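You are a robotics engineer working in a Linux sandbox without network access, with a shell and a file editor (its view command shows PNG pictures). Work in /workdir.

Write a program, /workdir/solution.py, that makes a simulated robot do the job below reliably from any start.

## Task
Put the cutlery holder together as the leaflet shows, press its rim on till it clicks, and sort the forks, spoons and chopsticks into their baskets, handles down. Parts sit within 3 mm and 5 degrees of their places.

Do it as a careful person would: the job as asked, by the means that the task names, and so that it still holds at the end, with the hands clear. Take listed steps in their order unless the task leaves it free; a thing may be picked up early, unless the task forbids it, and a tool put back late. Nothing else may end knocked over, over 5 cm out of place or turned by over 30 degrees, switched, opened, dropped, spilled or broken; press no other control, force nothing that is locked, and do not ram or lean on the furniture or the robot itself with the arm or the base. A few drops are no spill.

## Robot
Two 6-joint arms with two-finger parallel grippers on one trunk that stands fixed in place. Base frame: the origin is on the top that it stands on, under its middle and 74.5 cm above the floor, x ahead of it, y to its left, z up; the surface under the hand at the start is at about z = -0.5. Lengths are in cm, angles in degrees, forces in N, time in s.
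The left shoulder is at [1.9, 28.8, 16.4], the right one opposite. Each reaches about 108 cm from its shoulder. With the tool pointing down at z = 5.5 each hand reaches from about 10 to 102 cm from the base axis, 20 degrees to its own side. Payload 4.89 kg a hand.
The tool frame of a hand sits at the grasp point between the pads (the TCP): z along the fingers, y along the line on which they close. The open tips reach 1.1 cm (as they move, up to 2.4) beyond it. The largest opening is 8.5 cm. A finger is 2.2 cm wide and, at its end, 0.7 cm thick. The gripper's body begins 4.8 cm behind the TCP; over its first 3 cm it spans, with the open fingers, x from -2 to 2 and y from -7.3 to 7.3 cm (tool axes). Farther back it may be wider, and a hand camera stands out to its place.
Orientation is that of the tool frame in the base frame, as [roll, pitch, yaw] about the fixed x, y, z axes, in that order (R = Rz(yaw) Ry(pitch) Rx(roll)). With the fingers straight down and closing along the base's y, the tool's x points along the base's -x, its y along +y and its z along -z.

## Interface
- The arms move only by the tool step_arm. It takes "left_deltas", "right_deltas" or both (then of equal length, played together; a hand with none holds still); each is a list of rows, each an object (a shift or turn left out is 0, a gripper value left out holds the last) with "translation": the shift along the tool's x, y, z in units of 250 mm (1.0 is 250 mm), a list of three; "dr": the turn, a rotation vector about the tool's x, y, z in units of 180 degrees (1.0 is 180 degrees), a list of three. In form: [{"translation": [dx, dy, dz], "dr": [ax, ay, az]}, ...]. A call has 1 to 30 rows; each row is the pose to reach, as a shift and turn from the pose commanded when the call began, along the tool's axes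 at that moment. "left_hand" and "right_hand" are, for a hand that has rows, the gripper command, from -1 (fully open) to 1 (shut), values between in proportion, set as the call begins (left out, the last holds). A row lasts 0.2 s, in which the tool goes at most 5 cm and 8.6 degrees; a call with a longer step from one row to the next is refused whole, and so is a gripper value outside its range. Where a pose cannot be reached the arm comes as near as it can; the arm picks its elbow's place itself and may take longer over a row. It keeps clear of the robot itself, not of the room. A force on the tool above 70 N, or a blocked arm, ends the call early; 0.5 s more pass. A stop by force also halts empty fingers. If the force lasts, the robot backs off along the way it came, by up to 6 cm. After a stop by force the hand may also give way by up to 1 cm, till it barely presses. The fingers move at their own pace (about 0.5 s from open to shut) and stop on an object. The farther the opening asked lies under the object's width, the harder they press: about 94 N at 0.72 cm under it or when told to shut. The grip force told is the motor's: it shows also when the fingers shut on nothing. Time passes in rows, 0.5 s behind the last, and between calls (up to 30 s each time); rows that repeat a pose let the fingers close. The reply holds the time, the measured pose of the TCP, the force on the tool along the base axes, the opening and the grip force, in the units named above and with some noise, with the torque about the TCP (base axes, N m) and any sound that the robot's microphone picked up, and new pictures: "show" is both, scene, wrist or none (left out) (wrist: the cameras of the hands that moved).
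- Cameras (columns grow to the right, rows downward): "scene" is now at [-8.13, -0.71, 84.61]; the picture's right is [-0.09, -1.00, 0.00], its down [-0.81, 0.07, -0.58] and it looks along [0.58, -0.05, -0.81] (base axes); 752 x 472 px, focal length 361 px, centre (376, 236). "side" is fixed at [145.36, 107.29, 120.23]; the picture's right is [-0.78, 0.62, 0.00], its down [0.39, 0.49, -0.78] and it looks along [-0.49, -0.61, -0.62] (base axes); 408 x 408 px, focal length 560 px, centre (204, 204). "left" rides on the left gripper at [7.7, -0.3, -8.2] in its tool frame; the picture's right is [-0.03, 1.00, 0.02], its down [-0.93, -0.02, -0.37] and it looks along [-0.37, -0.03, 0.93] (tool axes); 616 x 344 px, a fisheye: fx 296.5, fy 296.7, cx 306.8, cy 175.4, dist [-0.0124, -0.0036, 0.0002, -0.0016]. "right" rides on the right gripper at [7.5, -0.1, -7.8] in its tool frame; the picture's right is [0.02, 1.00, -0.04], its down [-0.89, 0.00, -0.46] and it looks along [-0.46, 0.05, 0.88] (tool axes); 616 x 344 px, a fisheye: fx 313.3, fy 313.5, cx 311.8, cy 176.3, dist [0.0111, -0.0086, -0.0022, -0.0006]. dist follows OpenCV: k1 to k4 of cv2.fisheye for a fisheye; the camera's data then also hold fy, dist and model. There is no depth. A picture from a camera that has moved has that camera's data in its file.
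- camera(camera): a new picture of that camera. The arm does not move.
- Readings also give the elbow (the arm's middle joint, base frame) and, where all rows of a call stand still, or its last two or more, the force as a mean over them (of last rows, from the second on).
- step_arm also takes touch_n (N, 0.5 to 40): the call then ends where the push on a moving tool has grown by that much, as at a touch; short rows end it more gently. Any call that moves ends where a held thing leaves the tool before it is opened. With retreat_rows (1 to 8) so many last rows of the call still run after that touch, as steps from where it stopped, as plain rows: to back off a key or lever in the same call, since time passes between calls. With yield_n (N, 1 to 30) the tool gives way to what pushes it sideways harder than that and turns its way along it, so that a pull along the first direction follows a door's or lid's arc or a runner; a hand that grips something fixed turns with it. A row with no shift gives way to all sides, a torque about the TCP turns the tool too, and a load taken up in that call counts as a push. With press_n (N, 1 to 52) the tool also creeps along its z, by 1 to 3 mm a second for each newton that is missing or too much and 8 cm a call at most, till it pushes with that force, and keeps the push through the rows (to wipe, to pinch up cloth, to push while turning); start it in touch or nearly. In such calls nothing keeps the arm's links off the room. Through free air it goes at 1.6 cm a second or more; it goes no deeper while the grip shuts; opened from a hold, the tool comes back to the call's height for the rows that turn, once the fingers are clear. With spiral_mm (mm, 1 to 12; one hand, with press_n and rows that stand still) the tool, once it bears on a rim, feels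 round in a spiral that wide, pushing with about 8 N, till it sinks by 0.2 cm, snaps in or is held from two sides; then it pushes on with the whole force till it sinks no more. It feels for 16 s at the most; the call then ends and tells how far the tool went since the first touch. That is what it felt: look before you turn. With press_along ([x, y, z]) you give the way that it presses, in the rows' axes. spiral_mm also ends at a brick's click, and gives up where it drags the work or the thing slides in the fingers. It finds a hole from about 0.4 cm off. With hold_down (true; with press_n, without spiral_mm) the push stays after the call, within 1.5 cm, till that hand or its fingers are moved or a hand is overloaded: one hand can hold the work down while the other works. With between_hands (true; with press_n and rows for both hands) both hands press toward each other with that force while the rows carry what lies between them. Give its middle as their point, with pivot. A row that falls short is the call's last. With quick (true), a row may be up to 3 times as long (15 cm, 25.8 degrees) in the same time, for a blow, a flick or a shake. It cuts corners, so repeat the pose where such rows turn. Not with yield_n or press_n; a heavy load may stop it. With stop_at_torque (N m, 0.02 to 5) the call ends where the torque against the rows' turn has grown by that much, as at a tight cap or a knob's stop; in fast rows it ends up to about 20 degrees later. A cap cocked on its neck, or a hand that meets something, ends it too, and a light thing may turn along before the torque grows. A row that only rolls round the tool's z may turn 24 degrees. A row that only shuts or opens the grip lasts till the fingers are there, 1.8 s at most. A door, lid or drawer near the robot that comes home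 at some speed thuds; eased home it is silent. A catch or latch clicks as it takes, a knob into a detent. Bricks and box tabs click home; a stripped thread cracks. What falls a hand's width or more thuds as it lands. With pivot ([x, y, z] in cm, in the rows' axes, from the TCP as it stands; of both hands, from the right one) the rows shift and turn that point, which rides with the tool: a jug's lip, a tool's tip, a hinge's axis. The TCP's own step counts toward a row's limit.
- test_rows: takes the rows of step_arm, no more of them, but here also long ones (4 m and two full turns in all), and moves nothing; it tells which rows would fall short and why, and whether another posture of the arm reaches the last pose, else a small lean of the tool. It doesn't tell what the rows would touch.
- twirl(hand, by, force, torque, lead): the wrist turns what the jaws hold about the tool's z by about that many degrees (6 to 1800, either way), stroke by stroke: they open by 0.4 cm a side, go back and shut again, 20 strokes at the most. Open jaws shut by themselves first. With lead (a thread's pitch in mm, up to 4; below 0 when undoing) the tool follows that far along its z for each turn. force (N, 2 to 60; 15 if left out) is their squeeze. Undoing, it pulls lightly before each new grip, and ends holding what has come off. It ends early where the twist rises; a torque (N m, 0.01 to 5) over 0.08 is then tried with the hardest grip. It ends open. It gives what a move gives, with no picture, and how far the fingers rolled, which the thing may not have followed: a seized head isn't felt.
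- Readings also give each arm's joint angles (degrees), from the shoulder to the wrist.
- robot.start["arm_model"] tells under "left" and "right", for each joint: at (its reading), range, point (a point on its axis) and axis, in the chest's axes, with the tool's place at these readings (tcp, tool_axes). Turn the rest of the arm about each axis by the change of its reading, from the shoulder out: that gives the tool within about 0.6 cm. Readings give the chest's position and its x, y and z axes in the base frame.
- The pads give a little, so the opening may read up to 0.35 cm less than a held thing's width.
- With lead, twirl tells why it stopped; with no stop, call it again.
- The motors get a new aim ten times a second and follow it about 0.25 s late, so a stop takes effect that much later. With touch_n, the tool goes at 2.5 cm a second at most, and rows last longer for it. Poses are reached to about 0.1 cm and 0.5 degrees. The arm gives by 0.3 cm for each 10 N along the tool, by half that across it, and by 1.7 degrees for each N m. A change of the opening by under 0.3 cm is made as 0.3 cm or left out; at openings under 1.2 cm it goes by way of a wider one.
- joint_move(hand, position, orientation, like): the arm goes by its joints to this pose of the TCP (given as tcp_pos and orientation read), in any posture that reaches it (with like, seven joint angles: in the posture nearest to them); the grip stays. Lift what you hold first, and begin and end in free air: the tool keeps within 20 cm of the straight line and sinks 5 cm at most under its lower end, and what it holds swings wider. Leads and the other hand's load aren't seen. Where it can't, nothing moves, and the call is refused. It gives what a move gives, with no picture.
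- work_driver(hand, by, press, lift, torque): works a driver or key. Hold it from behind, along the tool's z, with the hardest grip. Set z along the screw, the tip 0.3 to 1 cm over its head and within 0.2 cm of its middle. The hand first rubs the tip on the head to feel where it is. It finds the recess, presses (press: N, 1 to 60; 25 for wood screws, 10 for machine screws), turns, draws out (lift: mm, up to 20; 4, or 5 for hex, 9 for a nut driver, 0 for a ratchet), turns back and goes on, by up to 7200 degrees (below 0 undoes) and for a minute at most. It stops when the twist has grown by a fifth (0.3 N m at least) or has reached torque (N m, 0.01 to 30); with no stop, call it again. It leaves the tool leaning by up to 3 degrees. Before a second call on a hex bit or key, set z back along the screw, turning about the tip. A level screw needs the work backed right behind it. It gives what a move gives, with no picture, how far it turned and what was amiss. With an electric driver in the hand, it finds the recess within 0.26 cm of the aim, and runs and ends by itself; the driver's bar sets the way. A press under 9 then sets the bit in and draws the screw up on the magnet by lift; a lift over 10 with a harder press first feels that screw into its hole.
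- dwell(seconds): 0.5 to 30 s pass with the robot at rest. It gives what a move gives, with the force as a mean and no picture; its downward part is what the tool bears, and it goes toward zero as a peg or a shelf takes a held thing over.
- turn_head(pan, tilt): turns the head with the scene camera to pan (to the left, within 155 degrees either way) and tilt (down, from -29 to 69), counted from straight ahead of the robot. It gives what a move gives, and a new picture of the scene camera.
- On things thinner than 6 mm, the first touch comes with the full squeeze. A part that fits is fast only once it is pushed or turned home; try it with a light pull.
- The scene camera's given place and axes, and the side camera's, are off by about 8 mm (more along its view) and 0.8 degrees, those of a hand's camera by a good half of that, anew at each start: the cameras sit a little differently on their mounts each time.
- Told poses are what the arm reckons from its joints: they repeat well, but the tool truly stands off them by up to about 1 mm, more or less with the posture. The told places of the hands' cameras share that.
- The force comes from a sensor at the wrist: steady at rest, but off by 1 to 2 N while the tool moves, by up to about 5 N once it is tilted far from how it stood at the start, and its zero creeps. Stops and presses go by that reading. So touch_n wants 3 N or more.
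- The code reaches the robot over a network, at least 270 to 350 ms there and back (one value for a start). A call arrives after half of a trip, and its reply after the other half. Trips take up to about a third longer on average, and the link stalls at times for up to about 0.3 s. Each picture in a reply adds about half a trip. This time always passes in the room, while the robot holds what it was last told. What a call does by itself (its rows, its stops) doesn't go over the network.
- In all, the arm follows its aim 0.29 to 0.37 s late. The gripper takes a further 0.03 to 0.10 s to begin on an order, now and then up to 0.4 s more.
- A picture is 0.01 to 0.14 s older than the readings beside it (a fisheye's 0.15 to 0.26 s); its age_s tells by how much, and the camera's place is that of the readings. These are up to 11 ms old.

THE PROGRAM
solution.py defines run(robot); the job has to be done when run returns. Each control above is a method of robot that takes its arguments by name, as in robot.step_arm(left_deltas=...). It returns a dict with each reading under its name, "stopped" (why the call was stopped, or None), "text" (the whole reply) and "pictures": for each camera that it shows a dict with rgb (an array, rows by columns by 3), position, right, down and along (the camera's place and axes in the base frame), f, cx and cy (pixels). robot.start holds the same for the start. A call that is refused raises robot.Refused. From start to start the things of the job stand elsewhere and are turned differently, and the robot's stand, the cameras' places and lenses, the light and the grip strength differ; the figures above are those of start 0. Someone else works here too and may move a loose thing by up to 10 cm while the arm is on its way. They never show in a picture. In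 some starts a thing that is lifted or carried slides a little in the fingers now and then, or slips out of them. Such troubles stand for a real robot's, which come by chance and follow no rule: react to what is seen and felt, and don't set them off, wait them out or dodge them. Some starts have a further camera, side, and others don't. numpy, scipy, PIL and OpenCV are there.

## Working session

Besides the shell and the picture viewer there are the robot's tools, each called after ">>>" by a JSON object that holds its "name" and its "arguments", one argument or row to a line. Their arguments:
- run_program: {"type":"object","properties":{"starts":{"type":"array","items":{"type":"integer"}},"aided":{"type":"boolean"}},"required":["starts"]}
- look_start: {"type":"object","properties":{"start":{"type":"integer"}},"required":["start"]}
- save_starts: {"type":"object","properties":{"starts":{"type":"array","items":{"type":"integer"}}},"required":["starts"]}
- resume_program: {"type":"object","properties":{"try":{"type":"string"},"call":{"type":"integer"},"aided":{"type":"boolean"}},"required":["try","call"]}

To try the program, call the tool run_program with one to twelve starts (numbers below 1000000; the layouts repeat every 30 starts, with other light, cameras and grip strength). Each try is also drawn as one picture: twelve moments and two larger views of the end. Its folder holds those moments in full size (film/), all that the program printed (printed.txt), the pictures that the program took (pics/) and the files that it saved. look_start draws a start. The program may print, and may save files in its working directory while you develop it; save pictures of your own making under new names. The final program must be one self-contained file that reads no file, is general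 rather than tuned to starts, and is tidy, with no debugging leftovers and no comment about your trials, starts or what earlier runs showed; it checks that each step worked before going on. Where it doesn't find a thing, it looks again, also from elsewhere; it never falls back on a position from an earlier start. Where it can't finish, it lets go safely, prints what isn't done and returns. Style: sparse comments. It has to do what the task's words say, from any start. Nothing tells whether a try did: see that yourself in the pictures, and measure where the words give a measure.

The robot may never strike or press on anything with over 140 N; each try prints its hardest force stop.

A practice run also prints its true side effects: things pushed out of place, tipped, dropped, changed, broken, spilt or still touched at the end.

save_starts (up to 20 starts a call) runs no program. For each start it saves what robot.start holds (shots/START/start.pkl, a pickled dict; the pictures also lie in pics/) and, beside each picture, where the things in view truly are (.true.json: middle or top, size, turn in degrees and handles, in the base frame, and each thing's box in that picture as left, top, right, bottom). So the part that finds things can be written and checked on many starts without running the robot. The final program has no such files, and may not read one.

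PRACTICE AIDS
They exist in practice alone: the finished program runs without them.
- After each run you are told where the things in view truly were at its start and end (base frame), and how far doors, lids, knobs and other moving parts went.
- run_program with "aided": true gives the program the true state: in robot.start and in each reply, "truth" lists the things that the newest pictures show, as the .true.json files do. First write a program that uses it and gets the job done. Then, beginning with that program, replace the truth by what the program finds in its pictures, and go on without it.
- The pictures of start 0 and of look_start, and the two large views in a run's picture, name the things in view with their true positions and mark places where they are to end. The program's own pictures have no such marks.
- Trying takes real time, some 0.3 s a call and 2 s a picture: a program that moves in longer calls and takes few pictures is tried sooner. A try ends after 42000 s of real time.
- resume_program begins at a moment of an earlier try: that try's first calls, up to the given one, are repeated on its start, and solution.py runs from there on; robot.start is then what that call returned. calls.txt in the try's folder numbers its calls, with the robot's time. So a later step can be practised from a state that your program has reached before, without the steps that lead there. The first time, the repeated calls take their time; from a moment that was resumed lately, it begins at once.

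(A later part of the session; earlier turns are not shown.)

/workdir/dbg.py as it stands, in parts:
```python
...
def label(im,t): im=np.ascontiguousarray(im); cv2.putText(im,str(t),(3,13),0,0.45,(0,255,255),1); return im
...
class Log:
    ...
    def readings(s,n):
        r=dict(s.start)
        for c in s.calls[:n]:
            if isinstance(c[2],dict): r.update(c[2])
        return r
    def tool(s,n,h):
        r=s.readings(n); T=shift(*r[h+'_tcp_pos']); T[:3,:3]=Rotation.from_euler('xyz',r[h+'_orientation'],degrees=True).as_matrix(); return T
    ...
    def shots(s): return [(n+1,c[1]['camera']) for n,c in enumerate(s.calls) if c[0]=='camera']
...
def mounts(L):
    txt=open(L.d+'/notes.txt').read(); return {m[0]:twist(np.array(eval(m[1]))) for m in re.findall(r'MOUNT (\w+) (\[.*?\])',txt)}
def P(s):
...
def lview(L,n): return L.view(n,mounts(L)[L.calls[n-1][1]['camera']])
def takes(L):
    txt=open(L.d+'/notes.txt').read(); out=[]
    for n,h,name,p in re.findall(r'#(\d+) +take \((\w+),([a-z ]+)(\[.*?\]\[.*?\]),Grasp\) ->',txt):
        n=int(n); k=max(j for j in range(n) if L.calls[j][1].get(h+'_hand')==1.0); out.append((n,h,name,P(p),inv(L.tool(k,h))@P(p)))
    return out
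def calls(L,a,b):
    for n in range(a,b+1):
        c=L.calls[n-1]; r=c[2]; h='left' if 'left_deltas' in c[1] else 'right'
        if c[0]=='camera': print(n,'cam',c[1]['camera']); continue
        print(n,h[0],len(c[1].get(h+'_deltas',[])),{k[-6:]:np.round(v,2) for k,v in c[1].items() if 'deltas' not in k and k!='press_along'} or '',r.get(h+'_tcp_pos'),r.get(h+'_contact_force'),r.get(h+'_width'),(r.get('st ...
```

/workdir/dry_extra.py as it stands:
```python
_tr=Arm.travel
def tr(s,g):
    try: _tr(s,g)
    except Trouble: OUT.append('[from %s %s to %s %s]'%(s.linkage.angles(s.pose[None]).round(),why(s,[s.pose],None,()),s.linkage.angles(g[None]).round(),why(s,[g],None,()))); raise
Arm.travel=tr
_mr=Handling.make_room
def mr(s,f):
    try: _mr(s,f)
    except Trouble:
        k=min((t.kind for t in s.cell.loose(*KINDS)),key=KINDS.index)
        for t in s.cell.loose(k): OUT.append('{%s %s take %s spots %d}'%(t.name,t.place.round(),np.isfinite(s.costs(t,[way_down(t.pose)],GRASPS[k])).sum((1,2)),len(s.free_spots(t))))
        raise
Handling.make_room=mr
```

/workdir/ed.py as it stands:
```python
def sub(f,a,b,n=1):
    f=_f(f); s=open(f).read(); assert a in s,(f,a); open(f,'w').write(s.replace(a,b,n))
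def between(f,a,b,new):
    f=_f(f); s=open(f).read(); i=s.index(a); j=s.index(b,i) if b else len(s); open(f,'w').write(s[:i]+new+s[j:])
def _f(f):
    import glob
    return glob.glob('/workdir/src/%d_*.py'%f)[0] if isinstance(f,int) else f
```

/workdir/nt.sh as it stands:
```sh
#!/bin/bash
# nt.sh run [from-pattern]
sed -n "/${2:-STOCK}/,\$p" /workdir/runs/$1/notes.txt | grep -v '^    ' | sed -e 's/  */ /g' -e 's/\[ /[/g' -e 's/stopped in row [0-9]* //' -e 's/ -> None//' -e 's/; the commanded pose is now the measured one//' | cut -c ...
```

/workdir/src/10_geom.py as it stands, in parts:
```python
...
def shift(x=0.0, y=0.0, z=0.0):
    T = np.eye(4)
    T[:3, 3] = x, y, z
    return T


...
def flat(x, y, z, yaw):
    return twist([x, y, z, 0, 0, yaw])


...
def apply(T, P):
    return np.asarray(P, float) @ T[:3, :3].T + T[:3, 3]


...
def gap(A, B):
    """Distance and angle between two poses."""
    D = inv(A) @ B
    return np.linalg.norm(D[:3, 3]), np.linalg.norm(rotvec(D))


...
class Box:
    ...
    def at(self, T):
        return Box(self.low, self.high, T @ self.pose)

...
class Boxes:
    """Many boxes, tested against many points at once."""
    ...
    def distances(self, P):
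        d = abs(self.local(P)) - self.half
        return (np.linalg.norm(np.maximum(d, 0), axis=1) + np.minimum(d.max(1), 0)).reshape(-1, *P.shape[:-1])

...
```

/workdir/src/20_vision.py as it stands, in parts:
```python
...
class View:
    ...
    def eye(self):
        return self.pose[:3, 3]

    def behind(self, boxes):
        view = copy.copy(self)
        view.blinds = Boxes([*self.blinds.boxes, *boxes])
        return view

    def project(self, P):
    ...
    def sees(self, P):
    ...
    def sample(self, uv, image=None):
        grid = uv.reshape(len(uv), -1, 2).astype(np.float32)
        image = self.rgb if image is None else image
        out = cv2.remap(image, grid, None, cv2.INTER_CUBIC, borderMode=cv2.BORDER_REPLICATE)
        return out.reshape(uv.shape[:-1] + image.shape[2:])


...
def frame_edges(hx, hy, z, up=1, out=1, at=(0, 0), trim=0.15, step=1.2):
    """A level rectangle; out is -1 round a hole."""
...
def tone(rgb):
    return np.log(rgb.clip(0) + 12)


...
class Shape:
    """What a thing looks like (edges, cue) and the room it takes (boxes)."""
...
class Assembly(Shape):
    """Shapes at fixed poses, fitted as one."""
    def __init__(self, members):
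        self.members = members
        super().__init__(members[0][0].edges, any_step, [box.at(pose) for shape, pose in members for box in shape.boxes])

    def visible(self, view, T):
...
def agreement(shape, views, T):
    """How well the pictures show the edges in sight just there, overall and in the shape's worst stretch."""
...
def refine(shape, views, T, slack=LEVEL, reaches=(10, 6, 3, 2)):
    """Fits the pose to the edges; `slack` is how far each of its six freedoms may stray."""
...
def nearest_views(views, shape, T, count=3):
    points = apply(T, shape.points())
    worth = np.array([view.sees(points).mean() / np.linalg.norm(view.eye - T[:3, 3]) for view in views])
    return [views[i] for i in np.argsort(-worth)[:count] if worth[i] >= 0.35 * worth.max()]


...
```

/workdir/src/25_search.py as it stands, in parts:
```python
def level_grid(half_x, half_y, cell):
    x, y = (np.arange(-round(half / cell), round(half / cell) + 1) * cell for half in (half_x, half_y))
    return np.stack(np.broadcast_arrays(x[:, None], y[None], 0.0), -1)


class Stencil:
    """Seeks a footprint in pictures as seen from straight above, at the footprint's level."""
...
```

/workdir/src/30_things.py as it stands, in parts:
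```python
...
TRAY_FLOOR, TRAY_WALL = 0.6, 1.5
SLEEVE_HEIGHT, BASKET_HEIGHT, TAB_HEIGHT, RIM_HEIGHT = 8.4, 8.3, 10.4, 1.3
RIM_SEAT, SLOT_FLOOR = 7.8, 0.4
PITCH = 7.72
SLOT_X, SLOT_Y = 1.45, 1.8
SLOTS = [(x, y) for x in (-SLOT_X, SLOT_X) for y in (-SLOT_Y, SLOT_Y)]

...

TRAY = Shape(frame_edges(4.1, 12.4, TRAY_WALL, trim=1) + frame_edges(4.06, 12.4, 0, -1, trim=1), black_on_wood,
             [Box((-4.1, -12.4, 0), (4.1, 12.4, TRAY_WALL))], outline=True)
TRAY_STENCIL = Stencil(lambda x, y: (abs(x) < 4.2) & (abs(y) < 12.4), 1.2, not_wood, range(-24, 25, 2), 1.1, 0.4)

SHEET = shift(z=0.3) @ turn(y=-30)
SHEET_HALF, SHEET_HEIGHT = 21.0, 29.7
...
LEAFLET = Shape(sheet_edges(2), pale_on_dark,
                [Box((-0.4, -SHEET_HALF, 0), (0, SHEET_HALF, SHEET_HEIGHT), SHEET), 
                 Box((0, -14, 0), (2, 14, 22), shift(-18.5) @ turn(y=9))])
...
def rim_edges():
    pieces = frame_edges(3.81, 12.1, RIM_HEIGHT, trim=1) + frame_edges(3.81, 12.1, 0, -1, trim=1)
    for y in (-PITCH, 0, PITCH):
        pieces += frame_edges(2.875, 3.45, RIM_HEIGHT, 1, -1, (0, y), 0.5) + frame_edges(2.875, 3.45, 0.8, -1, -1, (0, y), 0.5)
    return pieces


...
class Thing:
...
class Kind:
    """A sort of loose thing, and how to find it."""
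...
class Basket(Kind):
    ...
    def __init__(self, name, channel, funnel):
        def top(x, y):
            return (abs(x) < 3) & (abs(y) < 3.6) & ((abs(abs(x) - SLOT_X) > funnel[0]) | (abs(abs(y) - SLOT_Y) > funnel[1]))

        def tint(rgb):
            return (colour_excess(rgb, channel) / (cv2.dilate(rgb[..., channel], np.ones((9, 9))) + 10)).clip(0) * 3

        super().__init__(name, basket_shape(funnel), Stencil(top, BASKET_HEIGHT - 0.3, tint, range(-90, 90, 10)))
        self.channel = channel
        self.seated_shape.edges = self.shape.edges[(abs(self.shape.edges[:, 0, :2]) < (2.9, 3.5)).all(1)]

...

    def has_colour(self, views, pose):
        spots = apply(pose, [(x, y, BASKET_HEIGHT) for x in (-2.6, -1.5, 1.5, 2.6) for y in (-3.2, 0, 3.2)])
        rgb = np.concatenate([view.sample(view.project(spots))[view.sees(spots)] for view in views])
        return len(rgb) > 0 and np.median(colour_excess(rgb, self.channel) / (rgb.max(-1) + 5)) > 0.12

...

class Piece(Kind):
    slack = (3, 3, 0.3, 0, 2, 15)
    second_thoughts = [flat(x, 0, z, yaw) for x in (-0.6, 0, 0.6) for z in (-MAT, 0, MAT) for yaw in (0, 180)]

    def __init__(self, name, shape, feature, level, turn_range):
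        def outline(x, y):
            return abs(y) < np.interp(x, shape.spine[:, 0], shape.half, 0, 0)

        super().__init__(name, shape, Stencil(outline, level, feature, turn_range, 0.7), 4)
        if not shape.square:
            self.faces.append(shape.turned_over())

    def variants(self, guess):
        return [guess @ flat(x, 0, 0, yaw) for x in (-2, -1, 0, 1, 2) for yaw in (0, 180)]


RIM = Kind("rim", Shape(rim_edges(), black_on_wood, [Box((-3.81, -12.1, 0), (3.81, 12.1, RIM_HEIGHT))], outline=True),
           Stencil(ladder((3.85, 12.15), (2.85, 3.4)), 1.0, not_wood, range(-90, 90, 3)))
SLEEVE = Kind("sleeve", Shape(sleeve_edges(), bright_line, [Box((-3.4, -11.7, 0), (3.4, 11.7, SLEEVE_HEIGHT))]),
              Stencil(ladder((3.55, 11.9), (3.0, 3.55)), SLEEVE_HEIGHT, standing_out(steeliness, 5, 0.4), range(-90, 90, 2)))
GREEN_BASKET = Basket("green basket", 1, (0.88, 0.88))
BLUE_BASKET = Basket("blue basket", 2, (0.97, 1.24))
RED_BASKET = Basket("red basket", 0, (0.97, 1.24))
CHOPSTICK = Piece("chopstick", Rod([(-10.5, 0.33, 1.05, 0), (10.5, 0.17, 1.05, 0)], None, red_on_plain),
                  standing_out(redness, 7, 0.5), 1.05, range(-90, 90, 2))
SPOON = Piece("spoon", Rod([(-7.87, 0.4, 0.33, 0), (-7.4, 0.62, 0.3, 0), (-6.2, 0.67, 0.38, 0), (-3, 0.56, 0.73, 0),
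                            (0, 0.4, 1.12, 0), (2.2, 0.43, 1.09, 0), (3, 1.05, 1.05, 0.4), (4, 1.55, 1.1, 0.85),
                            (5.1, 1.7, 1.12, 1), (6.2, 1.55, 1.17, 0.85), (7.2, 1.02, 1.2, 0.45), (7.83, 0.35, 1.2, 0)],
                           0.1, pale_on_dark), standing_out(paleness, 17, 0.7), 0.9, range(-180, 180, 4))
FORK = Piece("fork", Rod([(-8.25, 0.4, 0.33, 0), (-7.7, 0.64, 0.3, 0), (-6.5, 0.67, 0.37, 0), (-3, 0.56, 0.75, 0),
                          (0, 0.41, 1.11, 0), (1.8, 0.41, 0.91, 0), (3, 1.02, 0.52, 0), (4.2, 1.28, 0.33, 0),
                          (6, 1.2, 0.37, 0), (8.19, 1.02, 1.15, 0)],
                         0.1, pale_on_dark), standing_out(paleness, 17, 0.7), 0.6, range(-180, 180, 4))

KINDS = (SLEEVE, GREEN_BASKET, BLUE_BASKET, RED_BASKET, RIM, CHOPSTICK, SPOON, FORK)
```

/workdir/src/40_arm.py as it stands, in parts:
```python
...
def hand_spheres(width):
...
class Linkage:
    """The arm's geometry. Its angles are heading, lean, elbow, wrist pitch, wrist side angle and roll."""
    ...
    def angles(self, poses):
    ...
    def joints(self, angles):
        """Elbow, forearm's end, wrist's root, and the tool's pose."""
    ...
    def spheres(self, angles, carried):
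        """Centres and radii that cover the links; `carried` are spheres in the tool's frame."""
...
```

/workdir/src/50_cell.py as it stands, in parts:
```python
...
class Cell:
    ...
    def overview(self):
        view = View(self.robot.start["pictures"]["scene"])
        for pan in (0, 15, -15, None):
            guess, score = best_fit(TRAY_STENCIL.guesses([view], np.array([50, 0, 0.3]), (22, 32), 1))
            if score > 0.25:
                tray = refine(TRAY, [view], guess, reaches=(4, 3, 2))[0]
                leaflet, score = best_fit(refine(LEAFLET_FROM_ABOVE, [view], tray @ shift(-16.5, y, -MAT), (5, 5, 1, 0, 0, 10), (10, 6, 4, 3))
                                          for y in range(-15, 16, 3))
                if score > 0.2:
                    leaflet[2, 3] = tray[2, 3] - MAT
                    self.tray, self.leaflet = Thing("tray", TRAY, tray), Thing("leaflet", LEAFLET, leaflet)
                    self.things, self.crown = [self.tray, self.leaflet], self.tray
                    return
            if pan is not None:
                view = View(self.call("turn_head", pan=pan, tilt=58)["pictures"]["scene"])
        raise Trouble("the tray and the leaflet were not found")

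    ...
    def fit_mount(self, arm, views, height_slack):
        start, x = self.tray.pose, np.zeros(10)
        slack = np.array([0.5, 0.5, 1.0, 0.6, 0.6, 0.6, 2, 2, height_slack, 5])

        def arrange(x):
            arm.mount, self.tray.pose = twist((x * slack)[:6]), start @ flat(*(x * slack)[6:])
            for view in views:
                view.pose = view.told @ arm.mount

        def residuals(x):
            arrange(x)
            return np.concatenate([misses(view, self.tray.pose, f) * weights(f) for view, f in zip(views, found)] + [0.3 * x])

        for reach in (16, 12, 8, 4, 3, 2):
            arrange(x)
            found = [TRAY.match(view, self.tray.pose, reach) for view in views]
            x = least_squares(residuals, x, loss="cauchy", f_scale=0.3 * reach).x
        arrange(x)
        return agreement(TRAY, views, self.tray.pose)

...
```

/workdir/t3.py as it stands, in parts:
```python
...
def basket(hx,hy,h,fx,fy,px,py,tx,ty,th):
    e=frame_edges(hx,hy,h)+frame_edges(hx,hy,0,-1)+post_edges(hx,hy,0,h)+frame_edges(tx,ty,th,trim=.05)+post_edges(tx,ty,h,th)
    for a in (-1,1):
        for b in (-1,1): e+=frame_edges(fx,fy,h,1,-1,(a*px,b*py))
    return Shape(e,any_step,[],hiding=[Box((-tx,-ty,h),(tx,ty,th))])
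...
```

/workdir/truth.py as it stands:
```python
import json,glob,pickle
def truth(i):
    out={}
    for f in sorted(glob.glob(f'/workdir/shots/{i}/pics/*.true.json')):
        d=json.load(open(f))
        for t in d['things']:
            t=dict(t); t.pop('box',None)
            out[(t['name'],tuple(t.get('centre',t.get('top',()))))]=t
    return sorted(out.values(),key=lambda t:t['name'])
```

```bash
cd /workdir && cat >> dbg.py <<'E'
def piece_blinds(L,n,H):
    txt=open(L.d+'/notes.txt').read(); out=[]; K={k.name:k for k in KINDS}
    for m,name,sl in re.findall(r'#(\d+) stands (\w+) \[.*?\]\[.*?\] \[(.*?)\]',txt):
        if int(m)<n:
            k=K[name]; half=(0.3,0.3) if k is CHOPSTICK else (0.5,1.2)
            out.append(Box((-half[0],-half[1],0),(*half,np.ptp(k.shape.spine[:,0])+.4),H@shift(*map(float,sl.split()),.6)))
    for m,h,name,p,hold in takes(L):
        if m<n and not any(c[1].get(h+'_hand',1)<1 for c in L.calls[m:n]) and L.readings(n)[h+'_width']>.2:
            out+=[b.at(L.tool(n,h)@hold) for b in K[name].shape.boxes]
    return out
HOLDERS=(('019_start36',flat(43.2,1.6,.17,-5.5)),('019_start31',flat(44.9,-3.2,.37,2.7)),('019_start35',flat(47.55,3.6,.02,3.2)))
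E
cat > t.py <<'E'
from dbg import *
A=Assembly([(RIM.shape,shift(z=8.4))]+[(k.seated_shape,shift(0,y,.6)) for k,y in zip((GREEN_BASKET,BLUE_BASKET,RED_BASKET),(-PITCH,0,PITCH))])
E=np.array([frame_edges(2.875,3.45,9.7,1,-1,(0,y),0.4) for y in (-PITCH,0,PITCH)])
mid,inw=E[:,:,:2].mean(2),E[:,:,3]
PROBES=np.array([mid-0.35*inw,mid+0.35*inw,mid+0.35*inw-(0,0,.8)])
TINT=1.5*np.eye(3)[[1,2,0]]-.5
def windows(views,T):
    hits,seen=0,0
    P=apply(T,PROBES)
    for v in views:
        ok=v.sees(P).all(0)
        t=(tone(v.sample(v.project(P)))*TINT[:,None]).sum(-1)
        hits=hits+ok*((t[1:].max(0)-t[0]-.1)/.15).clip(0,1); seen=seen+ok
    side=inw@(1,2,0)
    return min((hits[side==k].sum()+1)/(seen[side==k].sum()+2) for k in (-2,-1,1,2))
for run,H in HOLDERS:
    L=Log(run); txt=open(L.d+'/notes.txt').read()
    n0=int(re.search(r'#(\d+) rim ',txt)[1])
    ns=[int(n) for n in re.findall(r'#(\d+) holder',txt) if int(n)>n0]
    out=[]
    for n in ns[::1]:
        if L.calls[n-1][0]!='camera': continue
        V=[lview(L,n)]
        far=np.linalg.norm(V[0].eye-apply(H,(0,0,9)))>36
        if far: V=nearest_views([lview(L,k) for k,h in L.shots() if k<=n][-6:],A,H,2)
        V=[v.behind(piece_blinds(L,n,H)) for v in V]
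        def fit(T):
            T,s=refine(A,V,T,reaches=(5,3,2)); return T,(s*windows(V,T))**.5
        T,s=fit(H)
        F=[fit(H@shift(x,y)) for x,y in ((.9,0),(-.9,0),(0,.9),(0,-.9),(0,7.7),(0,-7.7),(3,2),(-2,3))]
        f=max([q for U,q in F if gap(U,T)[0]>.4],default=0)
        out.append('%d%s:%.2f/%.2f'%(n,'F'*int(far),s,f))
    print(run,' '.join(out).replace('0.','.'))
E
timeout 500 python t.py
```

```text
019_start36 214:.83/.55 241F:.82/.50 267F:.82/.52 284:.85/.57 292:.83/.51 310:.83/.45 318:.85/.49 334F:.82/.59 352:.82/.55 360:.82/.48 396:.84/.60 404:.84/.56 430F:.76/.50 448:.83/.58 456:.76/.44 474:.72/.36 482:.78/.42 500:.79/.38 508:.79/.55 540:.73/.45 548:.76/.46 579:.64/.48 587:.62/.49 605:.73/.50 613:.68/.47 644:.71/.46 652:.74/.48 691:.71/.46 699:.73/.41
019_start31 205:.85/.50 224:.79/.43 232:.81/.48 249:.79/.53 257:.80/.44 293:.76/.59 301:.82/.45 337:.79/.66 345:.84/.46 362:.77/.55 370:.72/.44 388:.76/.49 399:.77/.40 423F:.78/.48 442:.76/.48 450:.77/.51 483:.81/.42 491:.75/.45 525:.74/.49 533:.75/.44 551:.73/.47 559:.65/.44 577:.48/.46 585:.58/.45 605:.51/.46 616:.52/.45 642F:.67/.35 660:.72/.47 668:.73/.51 710F:.62/.35 737F:.77/.47 764F:.56/.43 778F:.53/.39
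019_start35 208:.78/.48 226:.74/.51 234:.80/.47 251:.78/.52 259:.81/.44 294:.75/.40 302:.83/.49 343F:.71/.50 363:.76/.43 371:.82/.49 389:.69/.56 397:.73/.45 415:.75/.48 423:.68/.46 456:.72/.37 464:.74/.45 497:.75/.41 505:.80/.49 523:.48/.41 531:.62/.46 549:.70/.48 557:.64/.42 589F:.65/.41 607:.67/.45 615:.65/.54 647F:.68/.35 661F:.56/.42 679:.61/.45 687:.59/.42
```

```bash
cd /workdir && python - <<'E'
from ed import *
sub(20,'''        super().__init__(members[0][0].edges, any_step, [box.at(pose) for shape, pose in members for box in shape.boxes])
''','''        super().__init__(members[0][0].edges, any_step, [])
''')
sub(30,'''TRAY = Shape(frame_edges(4.1, 12.4, TRAY_WALL, trim=1) + frame_edges(4.06, 12.4, 0, -1, trim=1), black_on_wood,
             [Box((-4.1, -12.4, 0), (4.1, 12.4, TRAY_WALL))], outline=True)
TRAY_STENCIL = Stencil(lambda x, y: (abs(x) < 4.2) & (abs(y) < 12.4), 1.2, not_wood, range(-24, 25, 2), 1.1, 0.4)

''','''def saturation(rgb):
    return (np.ptp(rgb, axis=-1) / (rgb.max(-1) + 10) / 0.45).clip(0, 1)


''')
sub(30,'''RIM = Kind("rim",''','''TRAY = Kind("tray", Shape(frame_edges(4.1, 12.4, TRAY_WALL, trim=1) + frame_edges(4.06, 12.4, 0, -1, trim=1), black_on_wood,
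                          [Box((-4.1, -12.4, 0), (4.1, 12.4, TRAY_WALL))], outline=True),
            Stencil(lambda x, y: (abs(x) < 4.2) & (abs(y) < 12.4), 1.2, not_wood, range(-24, 25, 2), 1.1, 0.4))
RIM = Kind("rim",''')
sub(30,'''SLOTS = [(x, y)''','''SEATS = [shift(0, y, TRAY_FLOOR) for y in (-PITCH, 0, PITCH)]
SLOTS = [(x, y)''')
sub(30,'''    def has_colour(self''','''    def tint(self, rgb):
        return tone(rgb) @ (1.5 * np.eye(3)[self.channel] - 0.5)

    def has_colour(self''')
sub(30,'''        def tint(rgb):
            return (colour''','''        def colour(rgb):
            return (colour''')
sub(30,"BASKET_HEIGHT - 0.3, tint,","BASKET_HEIGHT - 0.3, colour,")
sub(30,'''class Piece(Kind):''','''class Holder(Kind):
    """All parts together. The two edges of a bar of the rim look alike, so the colours beside them count too."""
    second_thoughts = [shift(x, y) for x in (-0.9, 0, 0.9) for y in (-0.9, 0, 0.9)]

    def __init__(self, rim, baskets):
        def windows(x, y):
            return (abs(x) < WINDOW[0]) & (np.minimum(abs(y), abs(abs(y) - PITCH)) < WINDOW[1])

        top = TRAY_FLOOR + RIM_SEAT + RIM_HEIGHT
        members = [(rim.shape, shift(z=top - RIM_HEIGHT))] + [(basket.seated_shape, seat) for basket, seat in zip(baskets, SEATS)]
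        super().__init__("holder", Assembly(members), Stencil(windows, top - 0.3, saturation, range(-24, 25)))
        sills = np.array([frame_edges(*WINDOW, top, 1, -1, seat[:2, 3], 0.4) for seat in SEATS])
        middle, inward = sills[:, :, :2].mean(2), sills[:, :, 3]
        self.probes = np.array([middle - 0.35 * inward, middle + 0.35 * inward, middle + 0.35 * inward - (0, 0, 0.8)])
        self.baskets, self.sides = baskets, inward @ (1, 2, 0)

    def fit(self, shape, views, pose, reaches=(5, 3, 2)):
        pose, score = super().fit(shape, views, pose, reaches)
        probes, hits, seen = apply(pose, self.probes), np.zeros(self.sides.shape), np.zeros(self.sides.shape)
        for view in views:
            rgb = view.sample(view.project(probes))
            bar, *inside = np.stack([basket.tint(rgb[:, k]) for k, basket in enumerate(self.baskets)], 1)
            shown = view.sees(probes).all(0)
            hits += shown * ((np.maximum(*inside) - bar - 0.1) / 0.15).clip(0, 1)
            seen += shown
        framing = min((hits[self.sides == k].sum() + 1) / (seen[self.sides == k].sum() + 2) for k in np.unique(self.sides))
        return pose, np.sqrt(score * framing)


class Piece(Kind):''')
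sub(30,'''SLOT_X, SLOT_Y = 1.45, 1.8
''','''WINDOW = (2.875, 3.45)
SLOT_X, SLOT_Y = 1.45, 1.8
''')
sub(30,"frame_edges(2.875, 3.45, RIM_HEIGHT, 1, -1, (0, y), 0.5) + frame_edges(2.875, 3.45, 0.8,","frame_edges(*WINDOW, RIM_HEIGHT, 1, -1, (0, y), 0.5) + frame_edges(*WINDOW, 0.8,")
sub(30,'''

KINDS = (SLEEVE, GREEN_BASKET, BLUE_BASKET, RED_BASKET, RIM, CHOPSTICK, SPOON, FORK)''','''BASKETS, PIECES = (GREEN_BASKET, BLUE_BASKET, RED_BASKET), (CHOPSTICK, SPOON, FORK)
KINDS = (SLEEVE, *BASKETS, RIM, *PIECES)
HOLDER = Holder(RIM, BASKETS)''')
import re
f='src/50_cell.py'; s=open(f).read()
s=s.replace('TRAY_STENCIL','TRAY.stencil').replace('refine(TRAY,','refine(TRAY.shape,').replace('TRAY.match','TRAY.shape.match').replace('agreement(TRAY,','agreement(TRAY.shape,').replace('Thing("tray", TRAY, tray)','Thing("tray", TRAY.shape, tray, TRAY, placed=True)')
open(f,'w').write(s)
E
grep -n "TRAY\b" dry*.py feas.py | head; cat dry.py
cat > t.py <<'E'
from dbg import *
for run,ns in (('019_start31',(689,690,691,692,693,694)),('019_start36',(248,249,250))):
    L=Log(run)
    for n in ns:
        c=L.calls[n-1]; r=c[2]
        if c[0]=='camera': continue
        h='left' if 'left_deltas' in c[1] else 'right'
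        print(n,h,r[h+'_tcp_pos'],r[h+'_orientation'],r[h+'_joint angles'],r[h+'_elbow'],[l for l in r['text'].split('\n') if 'leant' in l])
E
python t.py
```

```text
feas.py:11:    c.tray,c.leaflet=Thing('tray',TRAY,tray),Thing('leaflet',LEAFLET,leaf); c.things=[c.tray,c.leaflet,Thing('rim',RIM.shape,tray@shift(-10),RIM)]
# kinematic dry run: no pictures, ideal execution
from feas import *
import traceback
import builtins; builtins.note=lambda *a:None
class Fake(FR):
    def __init__(s,i): super().__init__(i); s.n=0; s.t=0
    def step_arm(s,**k):
        r={'stopped':None,'text':'','heard':'snap'}; s.n+=1
        for a in s.cell.arms:
            rows=k.get(a.name+'_deltas')
            if not rows: continue
            s.t+=.2*len(rows)+.9
            Ts=[a.pose@twist(np.r_[np.array(d['translation'])*25,np.array(d['dr'])*180]) for d in rows]; T=Ts[-1]
            assert len(rows)<=30 and all(gap(A,B)[0]<=5 and gap(A,B)[1]<=8.6 for A,B in zip([a.pose]+Ts,Ts))
            if 'touch_n' not in k:
                ang=a.linkage.angles(np.array(Ts))
                if not a.linkage.allows(ang).all(): OUT.append('LIMIT@'+traceback.extract_stack()[-6].name)
                else:
                    c,rad=a.linkage.spheres(ang,a.outfit()); d=(Boxes([b.at(s.cell.leaflet.pose) for b in LEAFLET.boxes]).distances(c)-rad).min()
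                    o=a.clearance(Ts)[:,-1].min()
                    if (d<-.3 and a.width!=.2) or o<-.5: OUT.append('HIT%.1f/%.1f@%s'%(d,o,traceback.extract_stack()[-6].name))
            r[a.name+'_tcp_pos']=T[:3,3]; r[a.name+'_orientation']=Rotation.from_matrix(T[:3,:3]).as_euler('xyz',degrees=True)
            if a.name+'_hand' in k: r[a.name+'_width']=(1-k[a.name+'_hand'])*4.25 or s.w
        return r
OUT=[]
class FV:
    project=lambda s,p:p
    sample=lambda s,p:np.full(p.shape,200.)
Arm.picture=lambda s:FV()
Cell.track_holder=lambda *a,**k:True
Kind.sits_at=Basket.sits_at=lambda s,v,p:len(v)>0
_fe=Arm.feel
def fe(s,g,force=5,pace=.5):
    if force==6 and s.load: _fe(s,shift(z=.5)@g); return True
    if traceback.extract_stack()[-2].name=='press_rim': _fe(s,shift(z=.6)@g); return True
    return _fe(s,g,force,pace)
Arm.feel=fe
Handling.confirm=lambda *a,**k:1
def cl(s,arm):
    if len(s.view_load(arm))==1 and isinstance(arm.load.kind,Piece): OUT[-1]+='!'
Handling.check_load=cl
import dbg
dbg.refine=lambda shape,views,T,*a,**k:(T,1.0 if views else 0)
_ml=Cell.measure_leaflet
def ml(s,*a): _ml(s,*a); return s.leaflet.pose
Cell.measure_leaflet=ml
_sl=Handling.slide_leaflet
def sl(s,g): OUT.append('SLIDE%+.0f'%(g[1,3]-s.cell.leaflet.pose[1,3])); s.cell.robot.w=.2; _sl(s,g)
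Handling.slide_leaflet=sl
_t=Handling.take
def take(s,p):
    s.cell.robot.w=p.grasp.width; OUT.append('%s%s%d'%(p.thing.name[:2],p.arm.name[0].upper(),-round(np.degrees(np.arcsin(p.grasp.pose[2,0]))))); return _t(s,p)
Handling.take=take
Job.attempt=lambda s,step,check,*a,**k:(step(),check() or OUT.append('TROUBLE-check'))
_d=Handling.set_down
def sd(s,arm,*a): OUT[-1]+='>'; return _d(s,arm,*a)
Handling.set_down=sd
Cell.get_bearings=lambda s:None
if os.path.exists('dry_extra.py'): exec(open('dry_extra.py').read())
for i in map(int,sys.argv[1:]):
    c=world(i); c.robot=Fake(i); c.robot.cell=c; OUT.clear(); t0=time.time()
    try: Job(c).do()
    except Trouble as e: OUT.append('TROUBLE %s %s'%(e,[f.name for f in traceback.extract_tb(e.__traceback__)][2:]))
    print(i,' '.join(OUT).replace('> ','>'),'| %ds cpu %d'%(c.robot.t,time.time()-t0),flush=True)
690 left [35.83, -13.17, 6.22] [179.8, -55.4, 93.2] [58.1, 58.4, 0.0, 47.7, 54.3, 113.4, -17.3] [24.5, 10.89, 38.69] []
691 left [35.99, -13.5, 3.56] [179.9, -54.1, 93.1] [58.1, 59.5, 0.0, 49.2, 58.3, 113.1, -18.0] [24.8, 10.61, 38.01] ['the left forearm leant on something, up to 51 N']
692 right [23.16, -28.52, 67.29] [-179.9, 0.0, 179.8] [0.3, -16.1, 0.0, 45.3, 29.1, 90.1, 0.6] [-5.8, -41.38, 57.19] ['the left forearm leant on something, up to 51 N']
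693 left [35.96, -13.4, 3.66] [179.2, -54.0, 93.3] [58.2, 59.1, 0.0, 49.8, 58.7, 113.5, -17.8] [24.6, 10.7, 38.18] ['the left forearm leant on something, up to 82 N']
694 left [35.95, -13.41, 10.42] [179.4, -54.2, 93.1] [58.2, 55.9, 0.0, 45.7, 51.3, 113.4, -17.8] [24.0, 11.7, 40.19] ['the left forearm leant on something, up to 16 N']
248 right [42.12, 31.12, 3.1] [-179.6, 35.9, -94.7] [48.2, 46.8, 0.0, 88.6, 165.6, 69.6, -31.4] [26.09, -18.5, 45.49] ['the right forearm leant on something, up to 12 N']
249 right [42.02, 31.17, 3.08] [179.9, 36.0, -95.0] [48.2, 46.8, 0.0, 88.5, 165.4, 69.3, -31.3] [26.09, -18.5, 45.49] ['the right forearm leant on something, up to 13 N']
250 right [42.03, 31.14, 6.86] [179.8, 35.8, -95.1] [48.2, 43.2, 0.0, 88.1, 161.3, 69.3, -31.2] [24.89, -19.81, 47.4] ['the right forearm leant on something, up to 6 N']
```

```bash
cd /workdir && sed -i "s/Thing('tray',TRAY,tray)/Thing('tray',TRAY.shape,tray,TRAY,True)/" feas.py && ./nt.sh 019_start31 | grep "leaflet\|^#6[789]" | cut -c1-150; ./nt.sh 019_start36 | grep "leaflet\|^#24" | cut -c1-150; cat > t.py <<'E'
from dbg import *
for run,n,h,H in (('019_start31',691,'left',HOLDERS[1][1]),('019_start36',249,'right',HOLDERS[0][1])):
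    L=Log(run); lk=Linkage(np.add(L.start["chest position"], L.start["arm_model"][h]["point"][0]))
    a=lk.angles(L.tool(n,h)[None]); print(a,[x[0].round(1) for x in lk.joints(a)[:3]])
    c,r=lk.spheres(a,hand_spheres(1))
    B=piece_blinds(L,n,H)+[Box((-3.8,-12.1,0),(3.8,12.1,11),H)]
    d=Boxes(B).distances(c)-r; k=np.unravel_index(d.argmin(),d.shape); print('holder',d.min(),k,c[k[1]],'low',(c[:38,2]-r[:38]).min())
    if n==691:
        d=Boxes([b.at(flat(28.3,2.1,-.43,3.6)) for b in LEAFLET.boxes]).distances(c)-r; print(d.min(1),d.argmin(1),c[d.argmin(1)])
print(sorted(os.listdir('runs/019_start31/film')),Log('019_start31').calls[690][2]['clock'])
E
python t.py
```

```text
#67 load sleeve [-0.06 -0.01 0.04][0.4 -0.1 -0.1] 0.80 1 0
#501 leaflet [28.46 1.86 -0.44][0. 0. 3.6]
#507 leaflet [28.33 2.08 -0.44][0. 0. 3.6]
#507 slide_leaflet ([28.41 1.85 -0.44][0. 0. 3.6])
#670 confirm (fork[57.05 -44.73 0.14][0.1 0.3 -21.6],(View)) -> 0.75
#673 confirm (fork[57.05 -44.82 0.26][0.2 0.9 -21.2],(View,View)) -> 0.75
#676 shut right 0.88
#677 take (right,fork[57.05 -44.82 0.26][0.2 0.9 -21.2],Grasp) ->
#679 TEXT (right hand): touch
#681 set_down (right,[35.78 -13.31 2.55][-91.8 -95.8 -47.8])
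#681 PLAN fork left tilt -55 open 2.6 cost 8.6
#686 confirm (fork[35.73 -11.49 0.28][0.3 0.4 -86.9],(View)) -> 0.79
#689 confirm (fork[35.74 -11.44 0.28][-0. 0.2 -87.1],(View,View)) -> 0.74
#691 TEXT the left forearm leant on something, up to 51 N / hardest press of base, trunk or arm so far: 51 N
#692 TEXT the left forearm leant on something, up to 51 N / hardest press of base, trunk or arm so far: 51 N
#693 TEXT the left forearm leant on something, up to 82 N / hardest press of base, trunk or arm so far: 82 N / stops so far: 1 / (left hand): the arm 
#694 TEXT the left forearm leant on something, up to 16 N / hardest press of base, trunk or arm so far: 82 N / stops so far: 1
#694 RETRY the fingers missed the fork
#695 TEXT hardest press of base, trunk or arm so far: 82 N / stops so far: 1
#696 TEXT hardest press of base, trunk or arm so far: 82 N / stops so far: 1
#697 TEXT hardest press of base, trunk or arm so far: 82 N / stops so far: 1
#699 TEXT hardest press of base, trunk or arm so far: 82 N / stops so far: 1
#241 holder [-0.04 0.05 0. ][0. 0. 0.] 0.70
#241 STOCK sp(51,-36,-0.2) sp(55,30,0.0) sp(53,-23,-0.0) sp(57,21,0.0) fo(48,-41,-0.2) fo(57,25,0.1) ch(46,33,0.2) ch(42,33,0.0) ch(39,-22,0.5) fo(59,
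#241 PLAN chopstick right tilt 35 open 2.6 cost 5.0
#243 confirm (chopstick[42.14 32.84 0.13][-0.1 -0.1 -95.5],(View)) -> 0.91
#246 confirm (chopstick[42.14 32.81 0.11][0.4 0.4 -95.3],(View,View)) -> 0.87
#248 TEXT the right forearm leant on something, up to 12 N
#249 TEXT the right forearm leant on something, up to 13 N
#249 shut right 0.53
#665 leaflet [26.04 -4.73 -0.63][0. 0. -5.3]
#672 leaflet [26.17 -4.26 -0.63][0. 0. -2.7]
#672 slide_leaflet ([25.97 -4.76 -0.63][0. 0. -5.3])
#710 leaflet [27.28 6.84 -0.63][0. 0. -2.7]
#716 leaflet [26.87 6.4 -0.63][0. 0. -4.9]
#716 slide_leaflet ([27.06 6.19 -0.63][0. 0. -5.3])
[[-58.06  59.44  49.25 -50.4   23.1   17.91]] [array([25.4, 10.9, 38. ]), array([ 45. , -20.6,  25.5]), array([ 33.6, -27.7,  25.5])]Traceback (most recent call last):
  File "/workdir/t.py", line 7, in <module>
    d=Boxes(B).distances(c)-r; k=np.unravel_index(d.argmin(),d.shape); print('holder',d.min(),k,c[k[1]],'low',(c[:38,2]-r[:38]).min())
                                                                                                               ~~~~~~~~^~~~~~~
ValueError: operands could not be broadcast together with shapes (1,3) (38,) 
```

```bash
cd /workdir && sed -i 's/c,r=lk.spheres(a,hand_spheres(1))/c,r=lk.spheres(a,hand_spheres(1)); c=c[0]/' t.py && python t.py
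```

```text
[[-58.06  59.44  49.25 -50.4   23.1   17.91]] [array([25.4, 10.9, 38. ]), array([ 45. , -20.6,  25.5]), array([ 33.6, -27.7,  25.5])]
holder 0.3555671057144911 (np.int64(11), np.int64(53)) [ 40.5  -16.9    6.19] low 9.41
[1.46 4.39] [11 10] [[ 7.2  13.98 30.82]
 [ 5.58 16.56 29.02]]
[[ 48.16  46.76  88.54  30.12  20.72 -31.24]] [array([ 26.6, -18.9,  45.5]), array([45. ,  1.6, 17.6]), array([35.1, 10.5, 17.6])]
holder 1.2780254375784645 (np.int64(0), np.int64(29)) [46.15  0.61 17.65] low 9.399999999999999
['00_0s.png', '01_56s.png', '02_99s.png', '03_200s.png', '04_316s.png', '05_489s.png', '06_679s.png', '07_936s.png', '08_1158s.png', '09_1427s.png', '10_1669s.png', '11_1964s.png'] 1774.6
```

```bash
cd /workdir && cat > t.py <<'E'
from dbg import *
G=dict(sh=slice(0,3),up=slice(3,16),el=slice(16,19),fo=slice(19,29),w1=slice(29,34),w2=slice(34,38))
for run,H in HOLDERS:
    L=Log(run); txt=open(L.d+'/notes.txt').read()
    lf=[(int(n),P(p)) for n,p in re.findall(r'#(\d+) leaflet (.*)',txt)]
    home=re.findall(r'slide_leaflet \((.*?)\)',txt)
    home={'019_start36':flat(27.06,6.19,-.63,-5.3)}.get(run)
    n0=int(re.search(r'#(\d+) rim ',txt)[1]); R=[]
    for n in range(n0,len(L.calls)):
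        c=L.calls[n-1]
        if c[0]!='step_arm': continue
        h='left' if 'left_deltas' in c[1] else 'right'; r=c[2]
        T=shift(*r[h+'_tcp_pos']); T[:3,:3]=Rotation.from_euler('xyz',r[h+'_orientation'],degrees=True).as_matrix()
        lk=Linkage(np.add(L.start["chest position"], L.start["arm_model"][h]["point"][0]))
        cs,rad=lk.spheres(lk.angles(T[None]),hand_spheres(1)); cs=cs[0]
        B=[Box((-.3,-.3,0),(.3,.3,21.4),H@shift(*map(float,sl.split()),.6)) for m,sl in re.findall(r'#(\d+) stands chopstick \[.*?\]\[.*?\] \[(.*?)\]',txt) if int(m)<n]+[Box((-.2,-10,0),(.2,10,11),H)]
        d=(Boxes(B).distances(cs)-rad).min(0)
        leaf=([home]+[p for m,p in lf if m<=n])[-1]
        e=(Boxes([b.at(leaf) for b in LEAFLET.boxes]).distances(cs)-rad).min(0) if leaf is not None else d*0+99
        R.append([n,'leant' in r['text']]+[d[s].min() for s in G.values()]+[e[s].min() for s in G.values()])
    R=np.array(R); print(run); print(R[R[:,1]>0].round(1))
    Q=R[R[:,1]==0]; print('min free',Q[:,2:].min(0).round(1),Q[Q[:,2:].argmin(0),0])
E
timeout 300 python t.py
```

```text
019_start36
[[248.    1.   43.1  35.7  32.4   1.6   1.3   5.6  18.6   4.3  13.7  19.2  10.3   8.9]
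 [249.    1.   43.1  35.7  32.4   1.6   1.3   5.6  18.6   4.3  13.7  19.2  10.3   8.9]
 [250.    1.   43.1  37.4  34.9   5.4   5.1   8.3  18.6   5.8  15.3  19.8  12.3  10.9]
 [274.    1.   43.1  35.7  32.4   1.6   1.3   5.6  18.6   4.4  13.7  19.1  10.3   8.9]
 [275.    1.   43.1  35.7  32.4   1.5   1.2   5.6  18.6   4.3  13.7  19.1  10.2   8.8]
 [276.    1.   43.1  37.5  34.9   5.3   5.1   8.4  18.6   5.8  15.3  19.7  12.1  10.7]]
min free [27.3 11.7  9.8  4.7  1.9  1.1  0.5  1.   7.8  9.4  5.9  5.6] [588. 490. 490. 620. 560. 625. 419. 256. 517. 662. 342. 342.]
019_start31
[[691.    1.   46.4  29.9  24.4   1.4   2.3  12.6  14.6   1.5   5.5  12.2  13.   12.7]
 [693.    1.   46.4  30.2  24.7   1.5   2.3  12.7  14.6   1.7   5.8  12.3  12.7  12.4]
 [694.    1.   46.4  32.   26.7   6.7   6.8  14.9  14.6   2.6   7.7  13.4  15.8  15.6]
 [719.    1.   46.4  29.9  24.4   1.4   2.3  12.7  14.6   1.5   5.5  12.1  12.9  12.6]
 [721.    1.   46.4  30.   24.4   2.6   3.5  13.6  14.7   1.6   5.3  11.9  13.4  13.1]
 [746.    1.   46.4  29.9  24.4   1.4   2.4  12.7  14.6   1.5   5.4  12.1  12.8  12.5]
 [748.    1.   46.4  29.9  24.4   1.4   2.3  12.7  14.6   1.5   5.5  12.1  12.9  12.6]
 [749.    1.   46.4  31.8  26.6   6.7   6.8  14.9  14.6   2.5   7.6  13.3  15.9  15.7]]
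min free [26.6 18.9 19.4  3.1  1.5  0.8  1.   0.1  6.2 12.5  6.   4.1] [641. 514. 514. 745. 314. 270. 560. 550. 690. 690. 541. 541.]
019_start35
[]
min free [28.9 23.5 22.2  4.7  0.8  0.9 99.  99.  99.  99.  99.  99. ] [242. 293. 293. 628. 272. 272. 193. 193. 193. 193. 193. 193.]
```

```bash
cd /workdir && cat > t.py <<'E'
from dbg import *
R={}
for d in sorted(glob.glob('runs/01[789]_*')):
    if not os.path.exists(d+'/notes.txt'): continue
    txt=open(d+'/notes.txt').read()
    S=re.findall(r'#(\d+) stands (\w+) (\[.*?\]\[.*?\]) \[(.*?)\]',txt)
    if not S: continue
    L=Log(d); H=dict(HOLDERS).get(d[5:],P(S[0][2]))
    for i,(n,name,p,sl) in enumerate(S):
        v=lview(L,int(n)); T,s=HOLDER.fit(HOLDER.shape,[v.behind(piece_blinds(L,int(n),H))],H)
        if s<.5: continue
        for j in range(i,min(i+4,12)):
            if j>i and j//4==i//4 and j%4<2 and i%4>=2: continue
            b=BASKETS[j//4]; seat=T@SEATS[j//4]@shift(z=BASKET_HEIGHT)
            im=b.tint(cv2.GaussianBlur(v.rgb,(0,0),.7)).astype(np.float32)
            f=lambda p:v.sample(v.project(apply(seat,p)),im)
            top=np.percentile(f(level_grid(2.5,3,.5)),65)
            bar=np.median(f([(x,y,.8) for x in (-3.35,3.35) for y in np.linspace(-3,3,7)]))
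            m=(f(level_grid(.7,.9,.1)+(*SLOTS[j%4],0))-bar)/(top-bar)
            R.setdefault((b.name,j==i),[]).append((np.percentile(m,8),(m<.4).mean(),top-bar))
for k,v in R.items():
    v=np.array(v); o=np.argsort(v[:,0]); print(k,len(v),'top-bar',v[:,2].min().round(2)); v=v[o[::-1] if k[1] else o][:9]; print(v[:,0],v[:,1])
E
timeout 300 python t.py
```

```text
Traceback (most recent call last):
  File "/workdir/t.py", line 10, in <module>
    v=lview(L,int(n)); T,s=HOLDER.fit(HOLDER.shape,[v.behind(piece_blinds(L,int(n),H))],H)
                                                             ~~~~~~~~~~~~^^^^^^^^^^^^
  File "/workdir/dbg.py", line 70, in piece_blinds
    out.append(Box((-half[0],-half[1],0),(*half,np.ptp(k.shape.spine[:,0])+.4),H@shift(*map(float,sl.split()),.6)))
                                                                                 ~~~~~^^^^^^^^^^^^^^^^^^^^^^^^^^^
TypeError: shift() takes from 0 to 3 positional arguments but 4 were given
```

```bash
cd /workdir && sed -i "s/shift(\*map(float,sl.split()),.6)/shift(*map(float,sl.split()[:2]),.6)/" dbg.py && grep -h stands runs/017*/notes.txt | head -2; grep -c stands runs/01[789]*/notes.txt; sed -i "s/01\[789\]/01[89]/" t.py; timeout 300 python t.py
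```

```text
runs/017_start31/notes.txt:0
runs/017_start63/notes.txt:0
runs/017_start66/notes.txt:0
runs/017_start79/notes.txt:0
runs/018_start31/notes.txt:0
runs/018_start34/notes.txt:2
runs/018_start35/notes.txt:2
runs/018_start36/notes.txt:7
runs/019_start31/notes.txt:11
runs/019_start35/notes.txt:12
runs/019_start36/notes.txt:12
('green basket', True) 12 top-bar 0.37
[0.3  0.24 0.24 0.23 0.19 0.17 0.13 0.12 0.05] [0.14 0.14 0.14 0.19 0.15 0.19 0.21 0.18 0.25]
('green basket', False) 18 top-bar 0.4
[0.53 0.54 0.67 0.71 0.79 0.8  0.83 0.85 0.85] [0.02 0.02 0.01 0.   0.   0.   0.   0.   0.  ]
('blue basket', False) 36 top-bar 0.49
[0.01 0.54 0.62 0.65 0.67 0.74 0.74 0.77 0.78] [0.19 0.02 0.   0.   0.   0.   0.   0.   0.  ]
('blue basket', True) 12 top-bar 0.49
[-0.01 -0.03 -0.1  -0.17 -0.21 -0.22 -0.23 -0.24 -0.28] [0.47 0.47 0.43 0.52 0.44 0.41 0.48 0.54 0.45]
('red basket', False) 36 top-bar 0.71
[0.61 0.64 0.65 0.68 0.79 0.8  0.82 0.85 0.85] [0. 0. 0. 0. 0. 0. 0. 0. 0.]
('red basket', True) 11 top-bar 0.6
[0.48 0.36 0.33 0.32 0.32 0.32 0.3  0.28 0.28] [0.01 0.19 0.29 0.24 0.32 0.3  0.28 0.28 0.27]
```

```bash
cd /workdir && python - <<'E'
s=open('t.py').read()
s=s.replace("R={}","R={}; ims=[]").replace("            R.setdefault","""            q=np.percentile(m,8)
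            if (j==i and q>.29) or (j!=i and q<.63):
                c=v.project(apply(seat,(*SLOTS[j%4],0))); ims.append(label(cv2.resize((255*(cv2.getRectSubPix(v.rgb,(60,60),tuple(map(float,c)))/255)**.7).astype(np.uint8)[:,:,::-1],None,fx=3,fy=3,interpolation=cv2.INTER_CUBIC),'%s %s %d %.2f'%(d[-2:],n,j==i,q)))
            R.setdefault""")
open('t.py','w').write(s+"\nsheet(ims,7)\n")
E
timeout 300 python t.py >/dev/null
```

```text
(no output)
```

View /workdir/v/a.png

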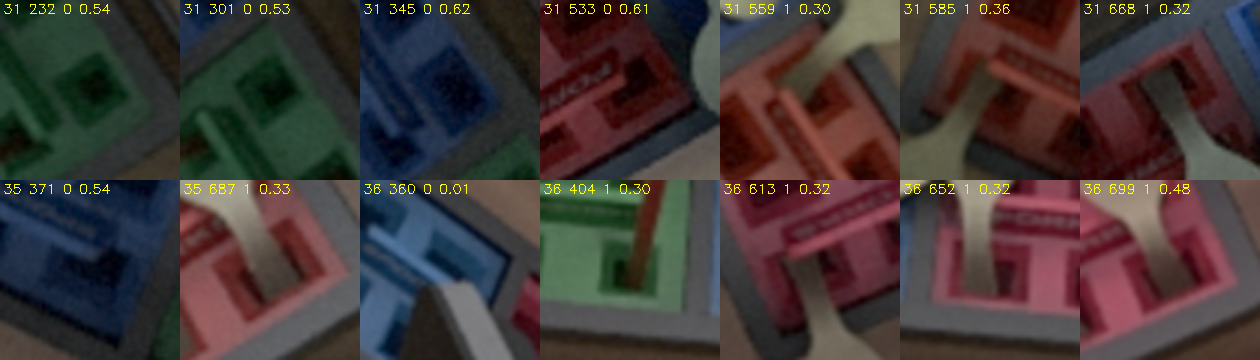

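```bash
cd /workdir && cat > t.py <<'E'
from dbg import *
R={}
for d in sorted(glob.glob('runs/01[89]_*')):
    txt=open(d+'/notes.txt').read()
    S=re.findall(r'#(\d+) stands (\w+) (\[.*?\]\[.*?\]) \[(.*?)\]',txt)
    if not S: continue
    L=Log(d); H=dict(HOLDERS).get(d[5:],P(S[0][2]))
    for i,(n,name,p,sl) in enumerate(S):
        v=lview(L,int(n)); T,s=HOLDER.fit(HOLDER.shape,[v.behind(piece_blinds(L,int(n),H))],H)
        if s<.5: continue
        for j in range(i,min(i+4,12)):
            b=BASKETS[j//4]; seat=T@SEATS[j//4]@shift(z=BASKET_HEIGHT)
            im=cv2.GaussianBlur(v.rgb,(0,0),.7)
            f=lambda p:v.sample(v.project(apply(seat,p)),im).reshape(-1,3).T[[b.channel,int(b.channel==0)]]
            if not v.sees(apply(seat,[(*SLOTS[j%4],0)]))[0]: continue
            own,oth=f(level_grid(2.5,3,.5)); ratio=np.percentile(oth/(own+1),50); br=np.percentile(own,75)
            for z in (0.3,.7,1.1):
                o,t=f(level_grid(.5,.8,.1)+(*SLOTS[j%4],z))
                m=(t-ratio*o)/br
                R.setdefault((z,b.name,j==i),[]).append(np.percentile(m,90))
for k,v in sorted(R.items()):
    v=np.sort(v); print(k,len(v),v[:6] if k[2] else v[::-1][:6])
E
timeout 300 python t.py
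```

```text
(0.3, 'blue basket', False) 35 [ 0.21  0.1   0.04 -0.01 -0.02 -0.02]
(0.3, 'blue basket', True) 12 [0.14 0.21 0.32 0.33 0.34 0.35]
(0.3, 'green basket', False) 18 [-0.03 -0.04 -0.05 -0.05 -0.06 -0.06]
(0.3, 'green basket', True) 12 [0.1  0.11 0.11 0.14 0.14 0.15]
(0.3, 'red basket', False) 36 [ 0.11  0.07  0.02  0.01 -0.01 -0.02]
(0.3, 'red basket', True) 11 [0.09 0.12 0.16 0.21 0.21 0.22]
(0.7, 'blue basket', False) 35 [-0.   -0.01 -0.03 -0.03 -0.03 -0.04]
(0.7, 'blue basket', True) 12 [0.16 0.22 0.33 0.35 0.36 0.39]
(0.7, 'green basket', False) 18 [-0.03 -0.03 -0.03 -0.04 -0.04 -0.05]
(0.7, 'green basket', True) 12 [0.12 0.12 0.13 0.16 0.17 0.18]
(0.7, 'red basket', False) 36 [-0.02 -0.03 -0.03 -0.04 -0.04 -0.04]
(0.7, 'red basket', True) 11 [0.11 0.13 0.18 0.22 0.23 0.23]
(1.1, 'blue basket', False) 35 [0.02 0.01 0.01 0.01 0.01 0.01]
(1.1, 'blue basket', True) 12 [0.19 0.22 0.24 0.36 0.38 0.4 ]
(1.1, 'green basket', False) 18 [ 0.04  0.03  0.01  0.01  0.   -0.  ]
(1.1, 'green basket', True) 12 [0.14 0.16 0.17 0.2  0.2  0.21]
(1.1, 'red basket', False) 36 [0.05 0.04 0.02 0.01 0.01 0.01]
(1.1, 'red basket', True) 11 [0.14 0.15 0.2  0.24 0.25 0.25]
```

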